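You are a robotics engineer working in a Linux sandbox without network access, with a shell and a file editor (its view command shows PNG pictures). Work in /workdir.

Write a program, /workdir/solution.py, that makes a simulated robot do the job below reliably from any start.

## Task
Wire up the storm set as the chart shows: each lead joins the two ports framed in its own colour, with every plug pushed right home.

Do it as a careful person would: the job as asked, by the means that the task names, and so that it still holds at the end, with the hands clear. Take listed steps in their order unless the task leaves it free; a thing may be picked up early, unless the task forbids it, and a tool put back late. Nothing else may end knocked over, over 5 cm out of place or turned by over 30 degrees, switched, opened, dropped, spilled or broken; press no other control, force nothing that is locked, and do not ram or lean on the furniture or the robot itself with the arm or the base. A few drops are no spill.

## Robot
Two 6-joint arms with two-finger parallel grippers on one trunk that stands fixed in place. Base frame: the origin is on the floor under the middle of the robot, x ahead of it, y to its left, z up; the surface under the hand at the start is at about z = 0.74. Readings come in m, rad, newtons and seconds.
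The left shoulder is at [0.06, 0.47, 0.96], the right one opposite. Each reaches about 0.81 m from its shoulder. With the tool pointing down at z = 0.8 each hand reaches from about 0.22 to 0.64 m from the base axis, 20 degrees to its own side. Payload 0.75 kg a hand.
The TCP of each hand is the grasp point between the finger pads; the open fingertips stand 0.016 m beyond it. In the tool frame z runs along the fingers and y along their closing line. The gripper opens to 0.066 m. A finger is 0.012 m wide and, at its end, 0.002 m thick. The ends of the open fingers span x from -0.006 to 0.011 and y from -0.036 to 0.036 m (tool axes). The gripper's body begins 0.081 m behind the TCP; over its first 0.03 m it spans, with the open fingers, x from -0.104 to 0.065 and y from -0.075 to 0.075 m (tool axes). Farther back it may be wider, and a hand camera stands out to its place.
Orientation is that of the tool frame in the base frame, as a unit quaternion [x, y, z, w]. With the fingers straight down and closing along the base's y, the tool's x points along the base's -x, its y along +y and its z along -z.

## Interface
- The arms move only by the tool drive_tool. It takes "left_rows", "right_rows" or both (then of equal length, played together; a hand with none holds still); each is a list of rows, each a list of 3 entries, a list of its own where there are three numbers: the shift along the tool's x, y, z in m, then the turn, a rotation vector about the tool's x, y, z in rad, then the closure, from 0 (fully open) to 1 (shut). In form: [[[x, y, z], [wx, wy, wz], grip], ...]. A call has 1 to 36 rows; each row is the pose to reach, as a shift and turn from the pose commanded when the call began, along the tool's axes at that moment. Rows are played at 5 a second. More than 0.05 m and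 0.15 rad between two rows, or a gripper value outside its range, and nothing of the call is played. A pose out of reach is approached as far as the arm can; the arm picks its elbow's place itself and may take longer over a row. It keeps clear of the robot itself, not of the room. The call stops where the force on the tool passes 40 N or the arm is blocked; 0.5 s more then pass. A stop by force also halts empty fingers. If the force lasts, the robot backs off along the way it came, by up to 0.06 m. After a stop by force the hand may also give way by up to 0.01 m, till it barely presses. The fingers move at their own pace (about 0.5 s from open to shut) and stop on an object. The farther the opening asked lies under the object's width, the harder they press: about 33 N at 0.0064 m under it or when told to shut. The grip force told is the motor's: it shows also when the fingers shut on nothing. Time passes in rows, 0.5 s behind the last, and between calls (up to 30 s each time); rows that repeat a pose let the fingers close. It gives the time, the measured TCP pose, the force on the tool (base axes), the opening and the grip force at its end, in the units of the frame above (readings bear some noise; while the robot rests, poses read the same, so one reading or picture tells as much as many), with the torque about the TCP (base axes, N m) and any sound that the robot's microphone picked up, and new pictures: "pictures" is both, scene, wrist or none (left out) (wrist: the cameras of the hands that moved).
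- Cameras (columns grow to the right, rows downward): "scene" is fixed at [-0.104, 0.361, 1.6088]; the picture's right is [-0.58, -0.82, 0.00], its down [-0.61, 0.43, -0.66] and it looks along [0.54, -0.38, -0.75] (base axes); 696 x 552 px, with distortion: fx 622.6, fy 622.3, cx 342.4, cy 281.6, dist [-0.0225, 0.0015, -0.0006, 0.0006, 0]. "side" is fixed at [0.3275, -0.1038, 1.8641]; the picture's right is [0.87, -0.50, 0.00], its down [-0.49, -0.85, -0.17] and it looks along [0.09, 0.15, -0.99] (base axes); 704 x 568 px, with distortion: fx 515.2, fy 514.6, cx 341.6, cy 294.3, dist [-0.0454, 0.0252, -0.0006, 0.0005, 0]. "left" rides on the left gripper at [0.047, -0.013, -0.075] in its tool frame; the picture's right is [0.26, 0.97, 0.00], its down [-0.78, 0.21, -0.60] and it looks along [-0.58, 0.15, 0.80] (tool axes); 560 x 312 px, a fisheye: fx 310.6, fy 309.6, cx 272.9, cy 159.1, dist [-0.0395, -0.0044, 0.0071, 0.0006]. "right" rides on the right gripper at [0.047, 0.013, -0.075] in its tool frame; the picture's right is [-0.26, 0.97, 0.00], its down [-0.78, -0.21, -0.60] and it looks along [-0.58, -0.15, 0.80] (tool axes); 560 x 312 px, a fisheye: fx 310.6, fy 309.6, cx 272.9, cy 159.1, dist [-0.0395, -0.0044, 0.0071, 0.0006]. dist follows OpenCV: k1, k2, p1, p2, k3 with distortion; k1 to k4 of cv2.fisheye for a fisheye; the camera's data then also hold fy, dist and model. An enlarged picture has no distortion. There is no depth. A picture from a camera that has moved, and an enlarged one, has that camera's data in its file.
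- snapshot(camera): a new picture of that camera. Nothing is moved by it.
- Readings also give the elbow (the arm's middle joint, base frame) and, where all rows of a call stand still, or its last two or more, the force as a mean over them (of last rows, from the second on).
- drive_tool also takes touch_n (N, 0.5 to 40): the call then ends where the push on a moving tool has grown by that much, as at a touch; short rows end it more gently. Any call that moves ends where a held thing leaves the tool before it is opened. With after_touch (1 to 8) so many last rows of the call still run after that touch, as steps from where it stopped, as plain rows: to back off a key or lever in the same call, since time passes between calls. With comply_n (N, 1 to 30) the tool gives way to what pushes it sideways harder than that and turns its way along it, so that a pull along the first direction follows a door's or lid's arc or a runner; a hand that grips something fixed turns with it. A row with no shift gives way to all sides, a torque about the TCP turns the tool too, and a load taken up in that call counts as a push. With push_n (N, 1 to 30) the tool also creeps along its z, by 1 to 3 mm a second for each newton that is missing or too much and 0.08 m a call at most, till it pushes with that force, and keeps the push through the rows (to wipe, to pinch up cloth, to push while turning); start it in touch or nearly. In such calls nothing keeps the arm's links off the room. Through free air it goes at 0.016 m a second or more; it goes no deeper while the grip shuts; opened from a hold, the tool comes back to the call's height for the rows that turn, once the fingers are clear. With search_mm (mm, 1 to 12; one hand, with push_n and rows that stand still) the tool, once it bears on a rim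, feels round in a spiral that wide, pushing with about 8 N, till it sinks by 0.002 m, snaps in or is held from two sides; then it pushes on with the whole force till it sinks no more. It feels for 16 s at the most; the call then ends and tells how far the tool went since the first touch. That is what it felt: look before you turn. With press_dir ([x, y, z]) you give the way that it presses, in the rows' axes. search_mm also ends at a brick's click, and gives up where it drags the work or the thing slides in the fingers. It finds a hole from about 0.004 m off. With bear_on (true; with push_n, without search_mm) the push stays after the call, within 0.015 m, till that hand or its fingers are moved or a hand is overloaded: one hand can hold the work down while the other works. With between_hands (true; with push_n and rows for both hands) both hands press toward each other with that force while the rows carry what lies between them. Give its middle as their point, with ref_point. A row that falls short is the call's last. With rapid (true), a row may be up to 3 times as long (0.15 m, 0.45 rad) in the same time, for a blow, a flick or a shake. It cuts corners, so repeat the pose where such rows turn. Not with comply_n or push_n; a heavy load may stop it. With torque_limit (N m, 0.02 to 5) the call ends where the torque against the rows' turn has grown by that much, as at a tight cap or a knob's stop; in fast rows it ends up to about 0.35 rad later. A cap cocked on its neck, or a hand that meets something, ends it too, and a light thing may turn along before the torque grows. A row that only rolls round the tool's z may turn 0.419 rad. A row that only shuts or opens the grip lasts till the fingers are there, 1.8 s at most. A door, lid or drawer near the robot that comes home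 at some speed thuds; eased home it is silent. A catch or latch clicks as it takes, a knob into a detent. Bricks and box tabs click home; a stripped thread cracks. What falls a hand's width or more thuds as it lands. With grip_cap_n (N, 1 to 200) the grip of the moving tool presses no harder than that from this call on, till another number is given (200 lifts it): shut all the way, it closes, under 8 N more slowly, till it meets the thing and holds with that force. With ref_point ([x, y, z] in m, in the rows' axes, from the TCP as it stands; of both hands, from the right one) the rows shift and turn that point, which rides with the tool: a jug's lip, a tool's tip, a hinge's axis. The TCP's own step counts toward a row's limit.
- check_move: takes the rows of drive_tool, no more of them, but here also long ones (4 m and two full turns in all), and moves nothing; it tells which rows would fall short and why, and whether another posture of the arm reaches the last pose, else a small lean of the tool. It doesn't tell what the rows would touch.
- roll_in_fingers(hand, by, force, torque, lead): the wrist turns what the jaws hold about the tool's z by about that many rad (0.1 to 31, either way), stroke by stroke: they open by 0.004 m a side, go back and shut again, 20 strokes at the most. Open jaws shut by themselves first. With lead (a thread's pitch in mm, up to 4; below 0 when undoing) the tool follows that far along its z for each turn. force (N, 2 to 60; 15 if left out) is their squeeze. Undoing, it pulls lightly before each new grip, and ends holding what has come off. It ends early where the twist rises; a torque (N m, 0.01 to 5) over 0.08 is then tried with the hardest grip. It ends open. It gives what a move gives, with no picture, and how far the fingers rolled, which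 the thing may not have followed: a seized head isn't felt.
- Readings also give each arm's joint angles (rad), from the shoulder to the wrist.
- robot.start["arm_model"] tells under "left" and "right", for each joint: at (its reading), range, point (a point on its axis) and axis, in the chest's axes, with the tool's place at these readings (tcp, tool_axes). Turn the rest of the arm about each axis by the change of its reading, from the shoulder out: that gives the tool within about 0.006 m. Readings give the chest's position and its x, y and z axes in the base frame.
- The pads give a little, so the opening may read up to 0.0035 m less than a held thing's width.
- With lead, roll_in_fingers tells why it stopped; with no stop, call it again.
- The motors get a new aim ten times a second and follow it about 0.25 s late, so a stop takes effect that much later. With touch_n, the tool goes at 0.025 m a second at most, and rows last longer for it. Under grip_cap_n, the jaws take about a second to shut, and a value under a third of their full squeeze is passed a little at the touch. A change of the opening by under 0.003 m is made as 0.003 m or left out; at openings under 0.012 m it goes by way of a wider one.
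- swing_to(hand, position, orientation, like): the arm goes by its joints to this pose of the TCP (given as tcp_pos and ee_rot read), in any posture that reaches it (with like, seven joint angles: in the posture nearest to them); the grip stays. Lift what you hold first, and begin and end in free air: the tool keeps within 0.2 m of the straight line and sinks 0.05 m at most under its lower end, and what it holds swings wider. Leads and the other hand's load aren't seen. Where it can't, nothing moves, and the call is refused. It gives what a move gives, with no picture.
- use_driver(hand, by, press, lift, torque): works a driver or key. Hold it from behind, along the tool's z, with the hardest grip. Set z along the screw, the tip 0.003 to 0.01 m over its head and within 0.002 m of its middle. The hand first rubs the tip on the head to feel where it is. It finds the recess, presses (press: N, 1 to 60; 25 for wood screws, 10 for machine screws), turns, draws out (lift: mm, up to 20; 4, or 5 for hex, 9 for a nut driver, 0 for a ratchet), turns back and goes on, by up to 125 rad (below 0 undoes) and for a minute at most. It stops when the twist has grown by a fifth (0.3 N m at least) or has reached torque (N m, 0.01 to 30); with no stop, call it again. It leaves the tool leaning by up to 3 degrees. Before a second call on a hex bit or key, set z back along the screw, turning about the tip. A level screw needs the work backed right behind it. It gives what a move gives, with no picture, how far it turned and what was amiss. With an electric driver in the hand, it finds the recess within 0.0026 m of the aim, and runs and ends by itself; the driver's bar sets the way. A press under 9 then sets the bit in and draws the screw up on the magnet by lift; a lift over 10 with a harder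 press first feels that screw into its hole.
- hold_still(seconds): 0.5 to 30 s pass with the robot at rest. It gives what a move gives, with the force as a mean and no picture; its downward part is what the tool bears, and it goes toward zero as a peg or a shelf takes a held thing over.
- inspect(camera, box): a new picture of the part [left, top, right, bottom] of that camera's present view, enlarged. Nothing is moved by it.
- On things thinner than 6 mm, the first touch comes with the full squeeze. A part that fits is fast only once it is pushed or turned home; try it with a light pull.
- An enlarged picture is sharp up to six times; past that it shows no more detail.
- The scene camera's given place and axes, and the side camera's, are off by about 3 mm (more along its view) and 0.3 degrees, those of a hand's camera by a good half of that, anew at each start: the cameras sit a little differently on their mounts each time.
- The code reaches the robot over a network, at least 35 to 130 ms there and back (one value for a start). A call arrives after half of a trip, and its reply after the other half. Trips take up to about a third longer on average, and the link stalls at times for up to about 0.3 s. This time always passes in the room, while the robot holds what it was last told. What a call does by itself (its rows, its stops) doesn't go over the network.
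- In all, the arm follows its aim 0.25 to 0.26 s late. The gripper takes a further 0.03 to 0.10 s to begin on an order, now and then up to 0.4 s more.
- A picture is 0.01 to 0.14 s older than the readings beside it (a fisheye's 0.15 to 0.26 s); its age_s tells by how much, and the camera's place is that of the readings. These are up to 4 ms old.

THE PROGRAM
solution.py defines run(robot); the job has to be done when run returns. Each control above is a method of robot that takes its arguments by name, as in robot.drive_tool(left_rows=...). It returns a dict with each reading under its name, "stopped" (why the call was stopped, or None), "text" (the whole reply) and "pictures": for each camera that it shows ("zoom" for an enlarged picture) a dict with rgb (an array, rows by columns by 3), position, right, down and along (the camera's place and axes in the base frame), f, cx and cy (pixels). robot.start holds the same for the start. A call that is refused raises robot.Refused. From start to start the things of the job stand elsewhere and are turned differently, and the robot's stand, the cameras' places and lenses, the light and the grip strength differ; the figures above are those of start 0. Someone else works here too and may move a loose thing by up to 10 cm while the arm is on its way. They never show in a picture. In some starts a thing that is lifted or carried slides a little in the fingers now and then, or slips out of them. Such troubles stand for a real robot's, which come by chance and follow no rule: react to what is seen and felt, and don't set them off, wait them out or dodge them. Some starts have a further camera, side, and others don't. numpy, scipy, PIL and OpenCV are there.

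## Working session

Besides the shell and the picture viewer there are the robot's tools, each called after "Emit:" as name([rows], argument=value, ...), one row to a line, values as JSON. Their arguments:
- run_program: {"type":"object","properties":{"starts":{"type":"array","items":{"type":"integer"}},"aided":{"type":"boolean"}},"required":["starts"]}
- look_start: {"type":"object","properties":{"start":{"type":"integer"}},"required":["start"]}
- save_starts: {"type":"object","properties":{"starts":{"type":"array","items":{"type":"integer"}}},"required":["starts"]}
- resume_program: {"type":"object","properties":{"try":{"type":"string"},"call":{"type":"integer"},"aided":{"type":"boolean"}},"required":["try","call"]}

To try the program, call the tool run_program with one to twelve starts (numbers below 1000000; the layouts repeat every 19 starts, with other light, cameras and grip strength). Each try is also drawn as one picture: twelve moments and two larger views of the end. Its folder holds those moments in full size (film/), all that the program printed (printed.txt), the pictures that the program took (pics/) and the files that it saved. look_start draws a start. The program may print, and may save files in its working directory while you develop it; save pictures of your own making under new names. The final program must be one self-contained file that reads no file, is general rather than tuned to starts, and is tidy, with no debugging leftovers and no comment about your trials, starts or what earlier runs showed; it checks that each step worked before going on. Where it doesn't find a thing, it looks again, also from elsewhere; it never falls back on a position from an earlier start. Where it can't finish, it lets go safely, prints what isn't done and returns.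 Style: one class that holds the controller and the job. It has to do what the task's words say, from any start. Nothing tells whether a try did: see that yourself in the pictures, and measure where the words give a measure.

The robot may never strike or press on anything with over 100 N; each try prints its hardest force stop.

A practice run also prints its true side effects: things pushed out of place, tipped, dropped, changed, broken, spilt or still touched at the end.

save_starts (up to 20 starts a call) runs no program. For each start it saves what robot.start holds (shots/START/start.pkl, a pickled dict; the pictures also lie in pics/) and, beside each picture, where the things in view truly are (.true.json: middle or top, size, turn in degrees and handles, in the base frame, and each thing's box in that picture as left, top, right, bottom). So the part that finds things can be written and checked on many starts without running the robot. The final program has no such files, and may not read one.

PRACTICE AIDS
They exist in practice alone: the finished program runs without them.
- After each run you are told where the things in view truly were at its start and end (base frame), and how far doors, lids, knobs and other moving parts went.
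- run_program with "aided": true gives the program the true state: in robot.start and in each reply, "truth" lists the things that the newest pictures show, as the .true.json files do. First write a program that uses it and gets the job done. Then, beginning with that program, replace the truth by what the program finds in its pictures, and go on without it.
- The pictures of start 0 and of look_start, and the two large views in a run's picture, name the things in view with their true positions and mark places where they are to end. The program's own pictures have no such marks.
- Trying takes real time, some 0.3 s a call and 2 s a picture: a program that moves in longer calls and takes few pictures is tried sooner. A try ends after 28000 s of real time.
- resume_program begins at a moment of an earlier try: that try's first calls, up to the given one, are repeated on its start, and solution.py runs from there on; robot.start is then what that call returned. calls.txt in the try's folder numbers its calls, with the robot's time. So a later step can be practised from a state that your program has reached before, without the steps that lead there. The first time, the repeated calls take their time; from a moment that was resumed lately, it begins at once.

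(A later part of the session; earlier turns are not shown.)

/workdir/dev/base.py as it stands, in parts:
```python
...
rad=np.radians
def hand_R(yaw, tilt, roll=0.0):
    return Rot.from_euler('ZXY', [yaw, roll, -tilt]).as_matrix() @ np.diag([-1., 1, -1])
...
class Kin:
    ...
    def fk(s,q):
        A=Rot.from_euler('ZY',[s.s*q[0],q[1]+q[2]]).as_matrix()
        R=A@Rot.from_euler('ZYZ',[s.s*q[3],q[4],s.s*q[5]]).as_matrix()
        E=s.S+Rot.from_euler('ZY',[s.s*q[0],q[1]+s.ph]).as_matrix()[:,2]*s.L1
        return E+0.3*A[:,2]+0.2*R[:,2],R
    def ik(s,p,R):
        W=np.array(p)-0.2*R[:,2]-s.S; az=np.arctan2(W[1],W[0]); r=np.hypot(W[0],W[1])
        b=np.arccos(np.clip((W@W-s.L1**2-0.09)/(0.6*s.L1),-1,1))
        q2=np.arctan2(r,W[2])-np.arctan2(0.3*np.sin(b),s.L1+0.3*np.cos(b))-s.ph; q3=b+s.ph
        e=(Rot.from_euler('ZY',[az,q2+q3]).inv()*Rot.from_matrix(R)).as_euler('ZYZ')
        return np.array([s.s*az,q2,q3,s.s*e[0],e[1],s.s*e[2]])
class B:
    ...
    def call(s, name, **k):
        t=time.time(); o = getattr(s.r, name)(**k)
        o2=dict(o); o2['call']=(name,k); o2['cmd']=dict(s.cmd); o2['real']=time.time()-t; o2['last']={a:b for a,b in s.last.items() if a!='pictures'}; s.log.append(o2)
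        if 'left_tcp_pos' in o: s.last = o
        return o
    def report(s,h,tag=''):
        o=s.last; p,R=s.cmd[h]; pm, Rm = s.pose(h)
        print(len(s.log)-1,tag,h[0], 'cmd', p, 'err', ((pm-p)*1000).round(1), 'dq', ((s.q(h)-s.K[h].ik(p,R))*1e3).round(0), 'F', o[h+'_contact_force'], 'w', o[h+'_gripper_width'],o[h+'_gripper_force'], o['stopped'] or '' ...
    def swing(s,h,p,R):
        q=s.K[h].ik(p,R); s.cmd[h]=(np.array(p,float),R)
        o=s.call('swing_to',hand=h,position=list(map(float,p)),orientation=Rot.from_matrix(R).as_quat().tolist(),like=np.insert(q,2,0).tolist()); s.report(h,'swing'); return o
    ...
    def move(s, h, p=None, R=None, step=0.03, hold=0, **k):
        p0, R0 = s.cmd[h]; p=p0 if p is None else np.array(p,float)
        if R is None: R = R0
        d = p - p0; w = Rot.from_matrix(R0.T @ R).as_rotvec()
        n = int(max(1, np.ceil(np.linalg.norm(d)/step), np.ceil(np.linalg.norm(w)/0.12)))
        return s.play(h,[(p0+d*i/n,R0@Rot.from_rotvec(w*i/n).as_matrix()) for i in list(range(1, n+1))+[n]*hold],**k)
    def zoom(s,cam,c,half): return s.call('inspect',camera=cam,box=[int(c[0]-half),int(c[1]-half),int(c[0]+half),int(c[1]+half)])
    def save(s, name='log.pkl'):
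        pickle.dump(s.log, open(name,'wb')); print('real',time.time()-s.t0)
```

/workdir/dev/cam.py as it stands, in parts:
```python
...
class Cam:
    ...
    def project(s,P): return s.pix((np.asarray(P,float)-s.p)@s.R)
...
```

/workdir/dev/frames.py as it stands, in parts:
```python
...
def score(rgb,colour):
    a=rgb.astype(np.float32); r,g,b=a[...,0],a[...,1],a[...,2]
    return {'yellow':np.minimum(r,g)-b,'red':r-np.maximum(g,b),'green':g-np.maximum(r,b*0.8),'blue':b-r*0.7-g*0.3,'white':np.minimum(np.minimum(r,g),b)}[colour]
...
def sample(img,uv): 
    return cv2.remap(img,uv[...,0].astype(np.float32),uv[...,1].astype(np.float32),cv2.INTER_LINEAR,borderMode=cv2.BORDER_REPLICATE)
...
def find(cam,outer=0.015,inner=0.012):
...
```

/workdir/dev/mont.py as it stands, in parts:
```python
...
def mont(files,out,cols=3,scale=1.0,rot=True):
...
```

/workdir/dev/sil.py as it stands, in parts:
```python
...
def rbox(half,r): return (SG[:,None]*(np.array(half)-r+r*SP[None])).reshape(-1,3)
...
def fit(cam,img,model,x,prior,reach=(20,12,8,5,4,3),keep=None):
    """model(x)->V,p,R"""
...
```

View /workdir/v/m.png

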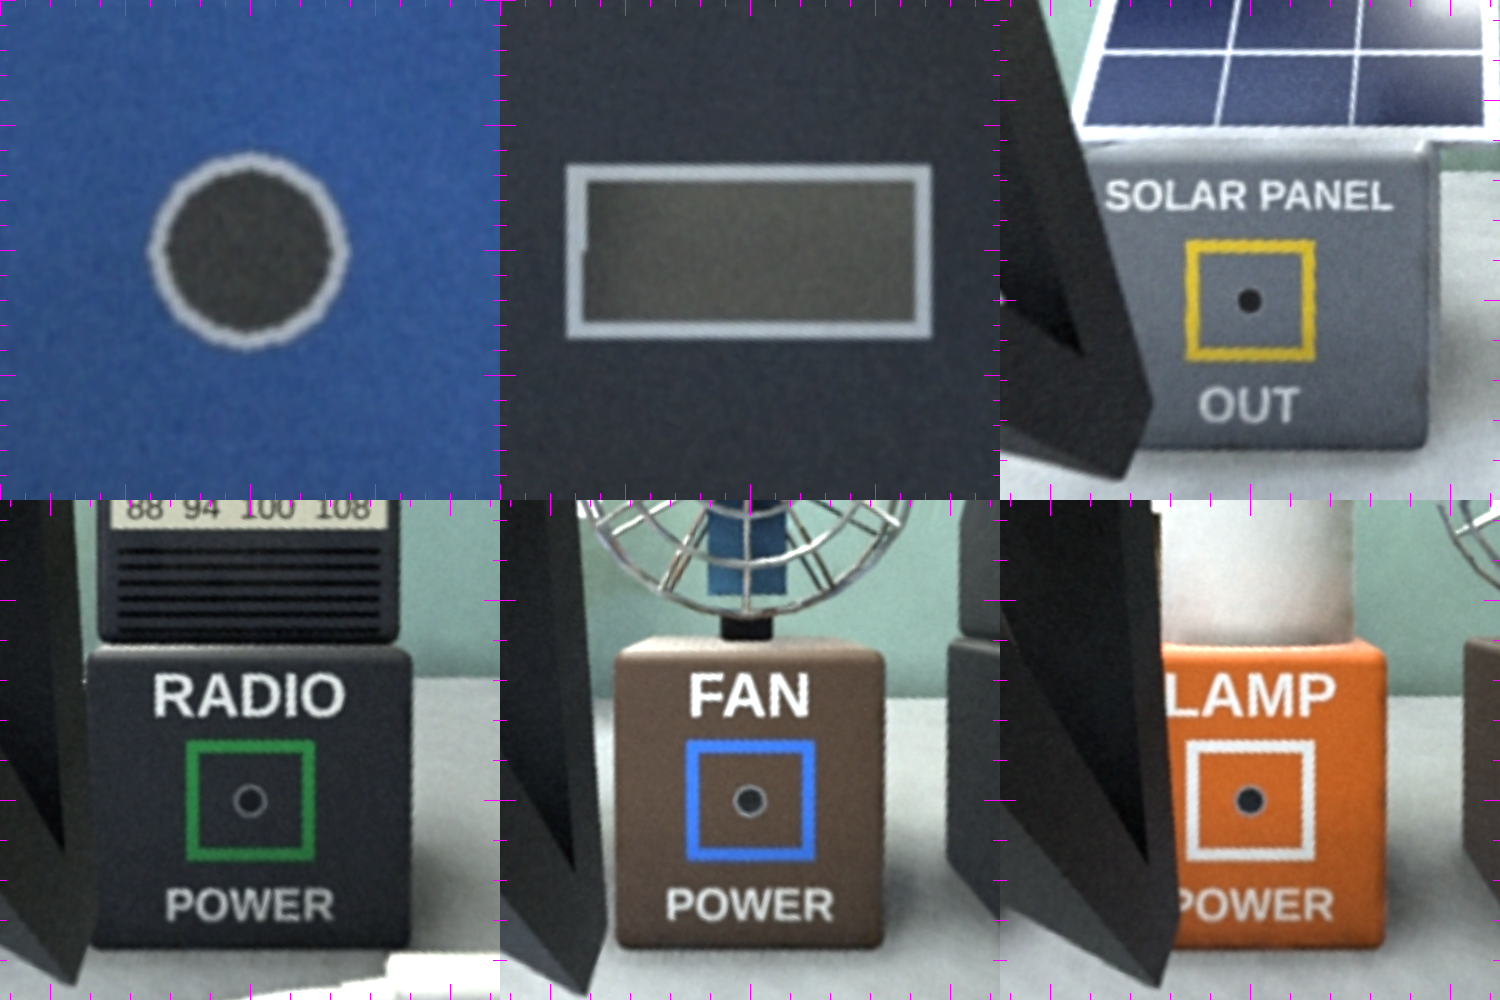

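```bash
cd /workdir; cat > dev/track.py <<'EOF'
import numpy as np, cv2
from scipy.spatial.transform import Rotation as Rot
from frames import sample
RES=0.0002
def face_view(cam,p,R,hy=0.03,lo=0.033,hi=0.034):
    Z,Y=np.meshgrid(np.arange(-lo,hi,RES),np.arange(-hy,hy,RES),indexing='ij')
    uv=cam.project(np.stack([0*Y,Y,Z],-1)@R.T+p); H,W=cam.rgb.shape[:2]
    ok=(uv>2).all(-1)&(uv<[W-3,H-3]).all(-1)
    return sample(np.sqrt(cam.rgb.astype(np.float32)),uv),ok,Y,Z
def gradients(im,s):
    b=cv2.GaussianBlur(im,(0,0),s)
    return cv2.Sobel(b,-1,1,0)/8,cv2.Sobel(b,-1,0,1)/8
class Face:
    def __init__(s,cam,p,R):
        im,ok,Y,Z=face_view(cam,p,R); gy,gz=gradients(im,1.0)
        ang=0.5*np.arctan2(2*(gy*gz).sum(-1),(gy*gy-gz*gz).sum(-1)); c,n=np.cos(ang),np.sin(ang)
        g=gy*c[...,None]+gz*n[...,None]; m=np.linalg.norm(g,axis=-1)
        I,Jx=np.indices(m.shape).astype(np.float32)
        a,b=(sample(m,np.stack([Jx+k*c,I+k*n],-1)) for k in(-1,1))
        use=(m>a)&(m>=b)&(m>0.35)&cv2.erode(ok.astype(np.uint8),np.ones((9,9))).astype(bool)&((abs(Y)<0.0185)|(abs(Z)>0.018))
        d=(0.5*(a-b)/np.minimum(a-2*m+b,-1e-6))[use]*RES
        s.N=np.c_[0*d,c[use],n[use]]; s.P=np.c_[0*d,Y[use],Z[use]]+s.N*d[:,None]; s.sig=g[use]/m[use][:,None]; s.mag=m[use]
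        k=np.random.default_rng(0).permutation(len(d))[:1500]
        s.N,s.P,s.sig,s.mag=s.N[k],s.P[k],s.sig[k],s.mag[k]
        s.ref=im
    def coarse(s,cam,p,R,span):
        best=(-1,p); ray=(p-cam.p)/((p-cam.p)@R[:,0]); k=int(span/RES/2)
        for dx in np.arange(-span,span+1e-6,0.003):
            im,ok,Y,Z=face_view(cam,p+ray*dx,R,0.03+span,0.033+span,0.034+span); gy,gz=(cv2.resize(g*ok[...,None],None,fx=.5,fy=.5,interpolation=cv2.INTER_AREA) for g in gradients(im,2.0))
            G=np.concatenate([gy,gz],-1); G/=np.linalg.norm(G,axis=-1,keepdims=True)+0.1
            T=np.zeros((G.shape[0]-2*k,G.shape[1]-2*k,6),np.float32)
            ij=np.clip(np.round((s.P[:,[2,1]]+[0.033,0.03])/RES/2-0.25).astype(int),0,np.array(T.shape[:2])-1)
            T[ij[:,0],ij[:,1]]=np.c_[s.sig*s.N[:,1:2],s.sig*s.N[:,2:3]]
            C=sum(cv2.matchTemplate(np.ascontiguousarray(G[...,a:a+3]),np.ascontiguousarray(T[...,a:a+3]),cv2.TM_CCORR) for a in(0,3))
            i,j=np.unravel_index(C.argmax(),C.shape)
            if C.max()>best[0]: best=(C.max(),p+ray*dx+R@[0,(j-k)*2*RES,(i-k)*2*RES])
        return best
    def track(s,cam,p0,R0,span=0.006,sp=0.004,sr=0.006):
        sc,p=s.coarse(cam,p0,R0,span); R=R0.copy()
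        img=cv2.GaussianBlur(np.sqrt(cam.rgb.astype(np.float32)),(0,0),0.8); H,W=img.shape[:2]
        for reach in (0.0008,0.0006,0.0004):
            t=np.arange(-reach-1e-4,reach+1.01e-4,1e-4); X=s.P@R.T+p
            uv=cam.project(X); step=(cam.project(X+1e-4*s.N@R.T)-uv)/1e-4
            g=((sample(img,uv[:,None]+step[:,None]*(t+RES)[None,:,None])-sample(img,uv[:,None]+step[:,None]*(t-RES)[None,:,None]))/2)
            v=(g*s.sig[:,None]).sum(-1); i=v.argmax(1); r=np.arange(len(v)); inner=(i>0)&(i<len(t)-1); i=np.clip(i,1,len(t)-2)
            a,b,c=v[r,i-1],v[r,i],v[r,i+1]; d=t[i]+1e-4*np.clip(0.5*(a-c)/np.minimum(a-2*b+c,-1e-6),-1,1)
            ok=inner&(b>0.35*s.mag)&(b>0.9*np.linalg.norm(g[r,i],axis=1))&(uv>3).all(1)&(uv<[W-4,H-4]).all(1)
            if ok.sum()<20: return None
            rays=cam.rays((uv+step*d[:,None])[ok])@cam.R.T; P,N=s.P[ok],s.N[ok]
            def res(p,R):
                e=(cam.p-p)@R; dd=rays@R; return ((e-dd*(e[0]/dd[:,:1])-P)*N).sum(1)
            for _ in range(4):
                r0=res(p,R); Jm=np.stack([(res(p+1e-6*e[:3],Rot.from_rotvec(1e-6*e[3:]).as_matrix()@R)-r0)/1e-6 for e in np.eye(6)],1)
                sg=max(4e-5,1.5*np.median(abs(r0))); w=1/(1+(r0/sg/2)**2)**2/sg**2/10
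                pri=np.diag(1/np.r_[[sp]*3,[sr]*3]**2); Hs=Jm.T@(Jm*w[:,None])+pri
                dx=-np.linalg.solve(Hs,Jm.T@(w*r0)+pri@np.r_[p-p0,Rot.from_matrix(R@R0.T).as_rotvec()])
                p=p+dx[:3]; R=Rot.from_rotvec(dx[3:]).as_matrix()@R
        good=np.zeros(len(ok),bool); good[np.where(ok)[0][abs(r0)<3*sg]]=True
        return p,R,dict(sc=sc,n=good.sum(),sg=sg,sd=np.sqrt(np.diag(np.linalg.inv(Hs))),uv=cam.project(s.P@R.T+p),ok=good)
EOF
cat > dev/a8.py <<'EOF'
import pickle,sys,warnings,time; sys.path.insert(0,'dev'); warnings.simplefilter('ignore')
from frames import *; from track import *; from mont import mont
np.set_printoptions(precision=4, suppress=True, linewidth=200)
L=pickle.load(open('runs/002_start0/log.pkl','rb')); out=[]
c=Cam(L[6]['pictures']['zoom']); f=min((f for f in find(c) if f[0]=='red'),key=lambda f:f[1][1]); F=Face(c,f[1],f[2]); print(f[1],len(F.P))
L=pickle.load(open('runs/003_start0/log.pkl','rb'))
for i,k in((16,'zoom'),(15,'left')):
    c=Cam(L[i]['pictures'][k]); t=time.time(); p,R,inf=F.track(c,f[1],f[2],0.012); print(p,np.degrees(Rot.from_matrix(R@f[2].T).as_rotvec()),inf['sc'],inf['n'],inf['sg'],inf['sd']*1e3,time.time()-t)
    im=c.rgb.copy()
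    for u,k in zip(inf['uv'],inf['ok']): cv2.circle(im,tuple((u*16).astype(int)),8,(0,255,0) if k else (255,0,255),-1,cv2.LINE_AA,4)
    out.append(im)
mont(out,'v/m.png',2,1)
EOF
python3 dev/a8.py
```

```text
[0.5226 0.2493 0.7792] 1500
[0.5254 0.2517 0.778 ] [ 0.0175 -0.0089 -0.1325] 303.81012 374 4e-05 [0.1486 0.029  0.057  0.9742 2.8298 3.3686] 0.7950773239135742
[0.5278 0.2492 0.7764] [-0.0265  0.0904 -0.0148] 603.8732 717 0.00016048041569753408 [0.2475 0.0648 0.0683 1.6401 4.8116 5.4974] 0.3925812244415283
```

View /workdir/v/m.png

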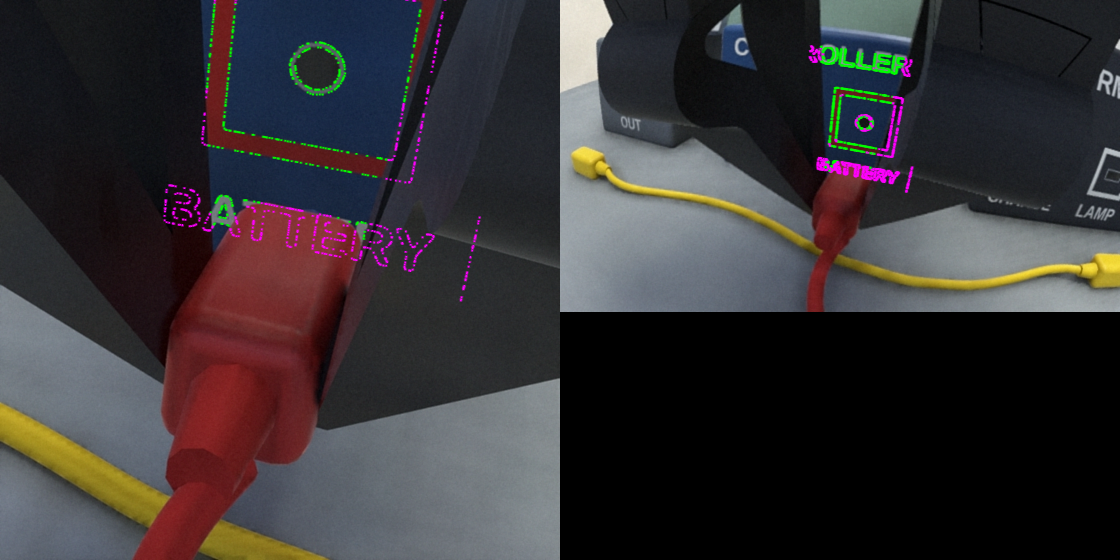

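```bash
cd /workdir; cat > dev/head.py <<'EOF'
import sys; sys.path.insert(0,'/workdir/dev')
import warnings; warnings.simplefilter('ignore')
from base import *
from cam import Cam
from frames import find, score
from sil import rbox, fit
from track import Face
BODY=rbox([0.0139,0.007,0.007],0.0032)
MOUNT={'left':(np.array([0.047,-0.013,-0.075]),np.array([[0.2572,0.9664,0],[-0.7753,0.2063,-0.597],[-0.577,0.1535,0.8022]]).T)}
def measure(b,h,F,port,x,colour='red'):
    o=b.zoom(h,[273,168],118); c=Cam(o['pictures']['zoom'])
    mp,mR=MOUNT[h]; Rt=Rot.from_matrix(c.R@mR.T).as_matrix(); pt=c.p-Rt@mp
    def model(x): return BODY,pt+Rt@x[:3],Rt@(Rot.from_euler('y',np.pi)*Rot.from_euler('YZX',x[3:6])).as_matrix()
    x,inf=fit(c,cv2.GaussianBlur(score(c.rgb,colour),(0,0),1),model,x,[.003,.002,.003,.05,.03,.03],reach=(12,8,5,4,3,3),keep=lambda X:(X[:,0]>-0.008)|(X[:,2]>-0.003)|(abs(X[:,1])>0.006))
    _,pb,Rb=model(x); tip=pb+Rb[:,0]*0.0237
    p,R,i2=F.track(c,*port,0.009)
    e=(tip-p)@R; a=np.degrees(Rot.from_matrix(R.T@Rb).as_rotvec())
    print('   tip-port',(e*1e3).round(2),'ang',a.round(2),'| hand',(x[:3]*1e3).round(2),np.degrees(x[3:]).round(2),'sg %.2f'%inf['sg'],'| port',p,np.degrees(Rot.from_matrix(R).as_rotvec()).round(2),i2['n'])
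    return x,(p,R),tip,Rb,(pt,Rt)
def reference():
    L=pickle.load(open('/workdir/runs/002_start0/log.pkl','rb'))
    c=Cam(L[6]['pictures']['zoom']); f=min((f for f in find(c) if f[0]=='red'),key=lambda f:f[1][1]); return Face(c,f[1],f[2]),(f[1],f[2])
EOF
cp dev/head.py solution.py; cat >> solution.py <<'EOF'
def run(robot):
    b = B(robot); h='left'; b.grip[h]=1.
    try:
        F,port=reference(); x=np.array([0,0.001,0.0135,0.555,0.02,0.01])
        b.swing(h,[0.465,0.25,0.795],hand_R(0,rad(31)))
        b.move(h,hold=1)
        for gap in (0.022,0.016,0.011,0.007,0.004,0.002):
            x,port,tip,Rb,(pt,Rt)=measure(b,h,F,port,x)
            dR=port[1]@Rb.T if gap>0.01 else np.eye(3)
            goal=port[0]-port[1][:,0]*gap
            dq=b.K[h].ik(goal+dR@(pt-tip),dR@Rt)-b.K[h].ik(pt,Rt)
            b.move(h,*b.K[h].fk(b.K[h].ik(*b.cmd[h])+dq),step=0.002,hold=2)
        x,port,tip,Rb,(pt,Rt)=measure(b,h,F,port,x)
        b.zoom('right',[300,195],50)
        o=b.call('drive_tool',left_rows=[[[0,0,0],[0,0,0],1]]*5,push_n=15,search_mm=4,press_dir=(b.cmd[h][1].T@port[1][:,0]).tolist()); print(o['text'])
        b.call('hold_still',seconds=0.5)
        x,port,tip,Rb,(pt,Rt)=measure(b,h,F,port,x)
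        b.zoom('right',[300,195],50)
    finally:
        b.save()
EOF
```

```text
(no output)
```

Emit:
resume_program(try="003_start0", call=17)

```text
start 0: the program ran to its end; ended at 52 s after 20 calls; force stops 0; side effects: storm red lead a is still touched; picture: runs/004_start0/film.png
truly, at the start (base frame, m): yellow lead middle [0.476, 0.256, 0.743]; yellow round plug middle [0.474, 0.404, 0.747], turned 1.0 degrees; yellow round plug middle [0.478, 0.108, 0.747], turned -179.0 degrees; red lead middle [0.326, 0.181, 0.743]; red round plug middle [0.343, 0.328, 0.747], turned -6.0 degrees; red round plug middle [0.31, 0.033, 0.747], turned 174.0 degrees; white lead middle [0.47, -0.193, 0.744]; white flat plug middle [0.428, -0.022, 0.747], turned 10.0 degrees; white round plug middle [0.497, -0.367, 0.747], turned 180.0 degrees; blue lead middle [0.467, -0.168, 0.743]; blue flat plug middle [0.494, 0.016, 0.747], turned -5.0 degrees; blue round plug middle [0.443, -0.352, 0.747], turned 178.0 degrees; green lead middle [0.356, -0.196, 0.743]; green flat plug middle [0.354, 0.007, 0.747], turned 0.0 degrees; green round plug middle [0.357, -0.399, 0.747], turned -180.0 degrees
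truly, at the end (base frame, m): yellow lead middle [0.476, 0.256, 0.743]; yellow round plug middle [0.474, 0.404, 0.747], turned 1.0 degrees; yellow round plug middle [0.478, 0.108, 0.747], turned -179.0 degrees; red lead middle [0.384, 0.179, 0.752]; red round plug middle [0.502, 0.251, 0.771], turned -92.0 degrees; red round plug middle [0.311, 0.054, 0.747], turned 159.0 degrees; white lead middle [0.47, -0.193, 0.744]; white flat plug middle [0.428, -0.022, 0.747], turned 10.0 degrees; white round plug middle [0.497, -0.367, 0.747], turned 180.0 degrees; blue lead middle [0.467, -0.168, 0.743]; blue flat plug middle [0.494, 0.016, 0.747], turned -5.0 degrees; blue round plug middle [0.443, -0.352, 0.747], turned 178.0 degrees; green lead middle [0.356, -0.196, 0.743]; green flat plug middle [0.354, 0.007, 0.747], turned 0.0 degrees; green round plug middle [0.357, -0.399, 0.747], turned -180.0 degrees; wiring chart middle [0.807, 0.091, 0.928], turned -78.0 degrees
 0.0127 32.7  t 24.2
   tip-port [-19.17  -0.08   8.05] ang [-1.08  0.86  0.57] | hand [ 1.4   0.2  13.09] [29.8   0.24  0.75] sg 0.39 | port [0.5226 0.2524 0.78  ] [-0.56  0.29  1.44] 511
8  l cmd [0.4922 0.2471 0.8061] err [-4.6  2.1 -5. ] dq [ 0.  6.  9.  9.  3. -5.] F [-3.7, 1.9, 1.8] w 0.0127 33.1  t 26.7
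   tip-port [-6.32 -2.26 10.19] ang [-1.18 -1.31  0.24] | hand [ 1.32  0.26 13.31] [29.27  0.31  0.32] sg 0.33 | port [0.5231 0.2525 0.78  ] [-0.52  0.1   1.55] 551
10  l cmd [0.4915 0.2491 0.7958] err [-1.7  0.6 -2.3] dq [ 3.  5.  0. 11.  7. -7.] F [0.3, -0.1, 3.1] w 0.0127 33.0  t 29.3
   tip-port [-4.41 -2.01  3.21] ang [-0.98 -1.45  0.29] | hand [ 1.48  0.21 13.08] [29.52  0.36  0.64] sg 0.37 | port [0.5228 0.2529 0.7799] [-0.51  0.1   1.58] 478
12  l cmd [0.4918 0.2511 0.7925] err [-0.8 -0.7 -2. ] dq [ 4.  6. -4.  3.  6.  0.] F [0.5, -0.4, 1.0] w 0.0127 33.0  t 31.0
   tip-port [-3.3  -1.49  0.22] ang [-0.95 -1.25  0.32] | hand [ 1.52  0.18 12.94] [29.94  0.47  0.81] sg 0.32 | port [0.5228 0.2528 0.7798] [-0.5   0.13  1.61] 460
14  l cmd [0.4931 0.2526 0.7923] err [-1.1 -0.5 -2. ] dq [ 4.  7. -3.  2.  7.  2.] F [-1.0, 0.8, 1.4] w 0.0127 32.8  t 32.6
   tip-port [-2.39  0.57 -0.16] ang [-0.75 -1.33  0.47] | hand [ 1.5   0.19 12.99] [29.81  0.49  0.97] sg 0.37 | port [0.523  0.2528 0.7798] [-0.51  0.11  1.57] 523
time_s: 50.6
left_tcp_pos: [0.4963, 0.2526, 0.7821]
left_ee_rot: [-0.001, 0.968, -0.013, 0.25]
left_contact_force: [-9.5, -5.2, -1.3]
left_mean force: [-12.62, 0.98, 0.26]
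left_torque: [-0.22, 0.09, -0.15]
left_gripper_width: 0.0127
left_gripper_force: 32.8
left_joint angles: [0.559, 0.546, 0.0, 1.892, -0.764, 0.346, 1.239]
left_elbow: [0.2351, 0.3611, 1.186]
right_tcp_pos: [0.4164, 0.047, 0.7888]
right_ee_rot: [-0.594, 0.712, 0.245, 0.282]
right_contact_force: [-1.3, -1.1, 1.6]
right_mean force: [-0.88, -0.97, 1.09]
right_torque: [0.0, 0.0, -0.03]
right_gripper_width: 0.0659
right_gripper_force: 0.0
right_joint angles: [0.848, 0.857, 0.0, 1.354, 1.018, 0.449, -1.379]
right_elbow: [0.2348, -0.271, 1.112]
left joints allow a turn about the tool's z of: [4.189, -1.745]
the left tool went since the first touch: [0.0007, -0.0004, -0.0024]
chest position: [-0.0002, -0.0004, 0.9601]
chest axes: [[1.0, 0.0, 0.0003], [0.0, 1.0, 0.0001], [-0.0003, -0.0001, 1.0]]
   tip-port [ 1.15  2.18 -9.78] ang [ 0.15  0.67 -1.47] | hand [ 1.71  0.19 12.95] [29.67  0.24  0.6 ] sg 0.40 | port [0.5234 0.253  0.7799] [-0.51  0.21  1.4 ] 556
real 112.6840009689331
```

```bash
cd /workdir; R=$(ls -d runs/* | tail -1); echo $R; grep -v '^right_\|^chest' $R/printed.txt | cut -c1-400; ls $R/pics | grep png | tr '\n' ' '
```

```text
runs/004_start0
1 swing l cmd [0.465 0.25  0.795] err [ -5.3   1.9 -18.5] dq [  2.  44.  -8.  19.  -0. -16.] F [4.2, -3.2, -3.8] w 0.0127 33.7  t 17.3
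2  l cmd [0.465 0.25  0.795] err [ -5.6   2.2 -18.4] dq [  2.  44.  -6.  19.  -0. -16.] F [3.2, -3.0, -2.9] w 0.0127 32.9  t 18.2
   tip-port [-30.12   1.27 -16.58] ang [ 3.34 -1.28 -2.08] | hand [-1.37  1.33 17.67] [27.83 -0.38  1.69] sg 0.72 | port [0.5227 0.2538 0.7796] [-0.4   0.08  1.68] 1071
4  l cmd [0.4731 0.2496 0.8127] err [ -9.1   4.  -20.5] dq [  5.  39.  10. -13.   1.  12.] F [1.1, -1.2, -3.0] w 0.0127 32.6  t 21.6
   tip-port [-27.04   3.39  -1.68] ang [0.3  0.58 0.17] | hand [-0.73  1.13 16.79] [28.39 -0.15  1.31] sg 0.50 | port [0.5226 0.2531 0.7801] [-0.47  0.01  1.57] 640
6  l cmd [0.4841 0.2469 0.8145] err [ -8.8   4.5 -14.4] dq [ 1. 20. 17.  5. -1. -5.] F [-2.0, 1.5, -0.1] w 0.0127 32.7  t 24.2
   tip-port [-19.17  -0.08   8.05] ang [-1.08  0.86  0.57] | hand [ 1.4   0.2  13.09] [29.8   0.24  0.75] sg 0.39 | port [0.5226 0.2524 0.78  ] [-0.56  0.29  1.44] 511
8  l cmd [0.4922 0.2471 0.8061] err [-4.6  2.1 -5. ] dq [ 0.  6.  9.  9.  3. -5.] F [-3.7, 1.9, 1.8] w 0.0127 33.1  t 26.7
   tip-port [-6.32 -2.26 10.19] ang [-1.18 -1.31  0.24] | hand [ 1.32  0.26 13.31] [29.27  0.31  0.32] sg 0.33 | port [0.5231 0.2525 0.78  ] [-0.52  0.1   1.55] 551
10  l cmd [0.4915 0.2491 0.7958] err [-1.7  0.6 -2.3] dq [ 3.  5.  0. 11.  7. -7.] F [0.3, -0.1, 3.1] w 0.0127 33.0  t 29.3
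   tip-port [-4.41 -2.01  3.21] ang [-0.98 -1.45  0.29] | hand [ 1.48  0.21 13.08] [29.52  0.36  0.64] sg 0.37 | port [0.5228 0.2529 0.7799] [-0.51  0.1   1.58] 478
12  l cmd [0.4918 0.2511 0.7925] err [-0.8 -0.7 -2. ] dq [ 4.  6. -4.  3.  6.  0.] F [0.5, -0.4, 1.0] w 0.0127 33.0  t 31.0
   tip-port [-3.3  -1.49  0.22] ang [-0.95 -1.25  0.32] | hand [ 1.52  0.18 12.94] [29.94  0.47  0.81] sg 0.32 | port [0.5228 0.2528 0.7798] [-0.5   0.13  1.61] 460
14  l cmd [0.4931 0.2526 0.7923] err [-1.1 -0.5 -2. ] dq [ 4.  7. -3.  2.  7.  2.] F [-1.0, 0.8, 1.4] w 0.0127 32.8  t 32.6
   tip-port [-2.39  0.57 -0.16] ang [-0.75 -1.33  0.47] | hand [ 1.5   0.19 12.99] [29.81  0.49  0.97] sg 0.37 | port [0.523  0.2528 0.7798] [-0.51  0.11  1.57] 523
time_s: 50.6
left_tcp_pos: [0.4963, 0.2526, 0.7821]
left_ee_rot: [-0.001, 0.968, -0.013, 0.25]
left_contact_force: [-9.5, -5.2, -1.3]
left_mean force: [-12.62, 0.98, 0.26]
left_torque: [-0.22, 0.09, -0.15]
left_gripper_width: 0.0127
left_gripper_force: 32.8
left_joint angles: [0.559, 0.546, 0.0, 1.892, -0.764, 0.346, 1.239]
left_elbow: [0.2351, 0.3611, 1.186]
left joints allow a turn about the tool's z of: [4.189, -1.745]
the left tool went since the first touch: [0.0007, -0.0004, -0.0024]
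   tip-port [ 1.15  2.18 -9.78] ang [ 0.15  0.67 -1.47] | hand [ 1.71  0.19 12.95] [29.67  0.24  0.6 ] sg 0.40 | port [0.5234 0.253  0.7799] [-0.51  0.21  1.4 ] 556
real 112.6840009689331
024_zoom.png 027_zoom.png 029_zoom.png 032_zoom.png 034_zoom.png 036_zoom.png 039_zoom.png 040_zoom.png 044_zoom.png 045_zoom.png 
```

```bash
cd /workdir; cat >> dev/base.py <<'EOF'
    def both(s,paths,**k):
        n=max(len(v) for v in paths.values())
        for i in range(0,n,36):
            a={}
            for h,qs in paths.items():
                qs=list(qs)+[qs[-1]]*(n-len(qs)); p0,R0=s.cmd[h]; part=[s.K[h].fk(q) for q in qs[i:i+36]]
                a[h+'_rows']=[[(R0.T@(p-p0)).tolist(),Rot.from_matrix(R0.T@R).as_rotvec().tolist(),s.grip[h]] for p,R in part]; s.cmd[h]=part[-1]
            o=s.call('drive_tool',**a,**k)
        return o
    def qc(s,h): return s.K[h].ik(*s.cmd[h])
    def line(s,h,q1,hold=0):
        q0=s.qc(h); n=1
        while True:
            qs=[q0+(q1-q0)*i/n for i in range(n+1)]; P=[s.K[h].fk(q) for q in qs]
            if all(np.linalg.norm(a[0]-b[0])<0.04 and Rot.from_matrix(a[1].T@b[1]).magnitude()<0.135 for a,b in zip(P,P[1:])): return qs[1:]+[q1]*hold
            n+=1
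EOF
cat > solution.py <<'EOF'
import sys; sys.path.insert(0,'/workdir/dev')
from base import *
H=('left','right')
def run(robot):
    b = B(robot); t0=time.time(); print('began',time.strftime('%X'))
    def Q(h,x,y,z,yaw,tilt):
        m=1 if h=='left' else -1
        return b.K[h].ik([x,y*m,z],hand_R(rad(yaw)*m,rad(tilt)))
    try:
        for h,m in zip(H,(1,-1)): b.swing(h,[0.30,0.40*m,1.02],hand_R(0,rad(-10)))
        b.call('hold_still',seconds=0.5)
        for c in ('scene','left','right'): b.call('snapshot',camera=c)
        for v in [(0.30,0.18,1.0,0,-15),(0.34,0.14,0.90,0,15),(0.36,0.30,0.88,0,15),(0.35,0.40,0.86,-45,20),(0.35,0.20,0.86,-55,25),(0.35,0.20,0.86,50,25),(0.40,0.40,0.82,0,15),(0.41,0.26,0.80,0,30),(0.41,0.11,0.80,0,40)]:
            b.both({h:b.line(h,Q(h,*v),2) for h in H},pictures='wrist')
            for h in H: b.report(h)
        for name,v in (('B',(0.42,0.12,0.83,0,35)),('A',(0.41,0.33,0.83,0,25))):
            q0={h:Q(h,*v) for h in H}
            b.both({h:b.line(h,q0[h]) for h in H})
            tri=lambda u: 2*abs((u-0.25)%1*2-1)-1
            amp=np.array([12,45,30,35,20,35])*1e-3; per=np.array([14,40,26,22,18,30])
            for i in range(1,41):
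                b.both({h:[q0[h]+amp*tri(i/per)] for h in H}); b.log[-1]['tag']='tri'+name
            rng=np.random.default_rng(1)
            for k in range(4):
                b.both({h:b.line(h,q0[h]+amp*rng.choice([-1.5,1.5],6)) for h in H})
                A=np.array([6,28,18,25,14,20])*1e-3
                b.both({h:[q0[h]+A*(1-i/34)*[1,1,-1,-1][i%4]*np.array([1,1,-1,1,1,-1]) for i in range(35)]+[q0[h]] for h in H} if k<2 else {h:[q0[h]+2*A*(1-i/34)*[1,-1][i%2]*np.array([1,1,-1,1,1,-1]) for i in range(35)]+[q0[h]] for h in H}); b.log[-1]['tag']='dith'+name
                for h in H: b.report(h,'dither')
    finally:
        b.save(); print('ended',time.strftime('%X'))
EOF
```

```text
(no output)
```

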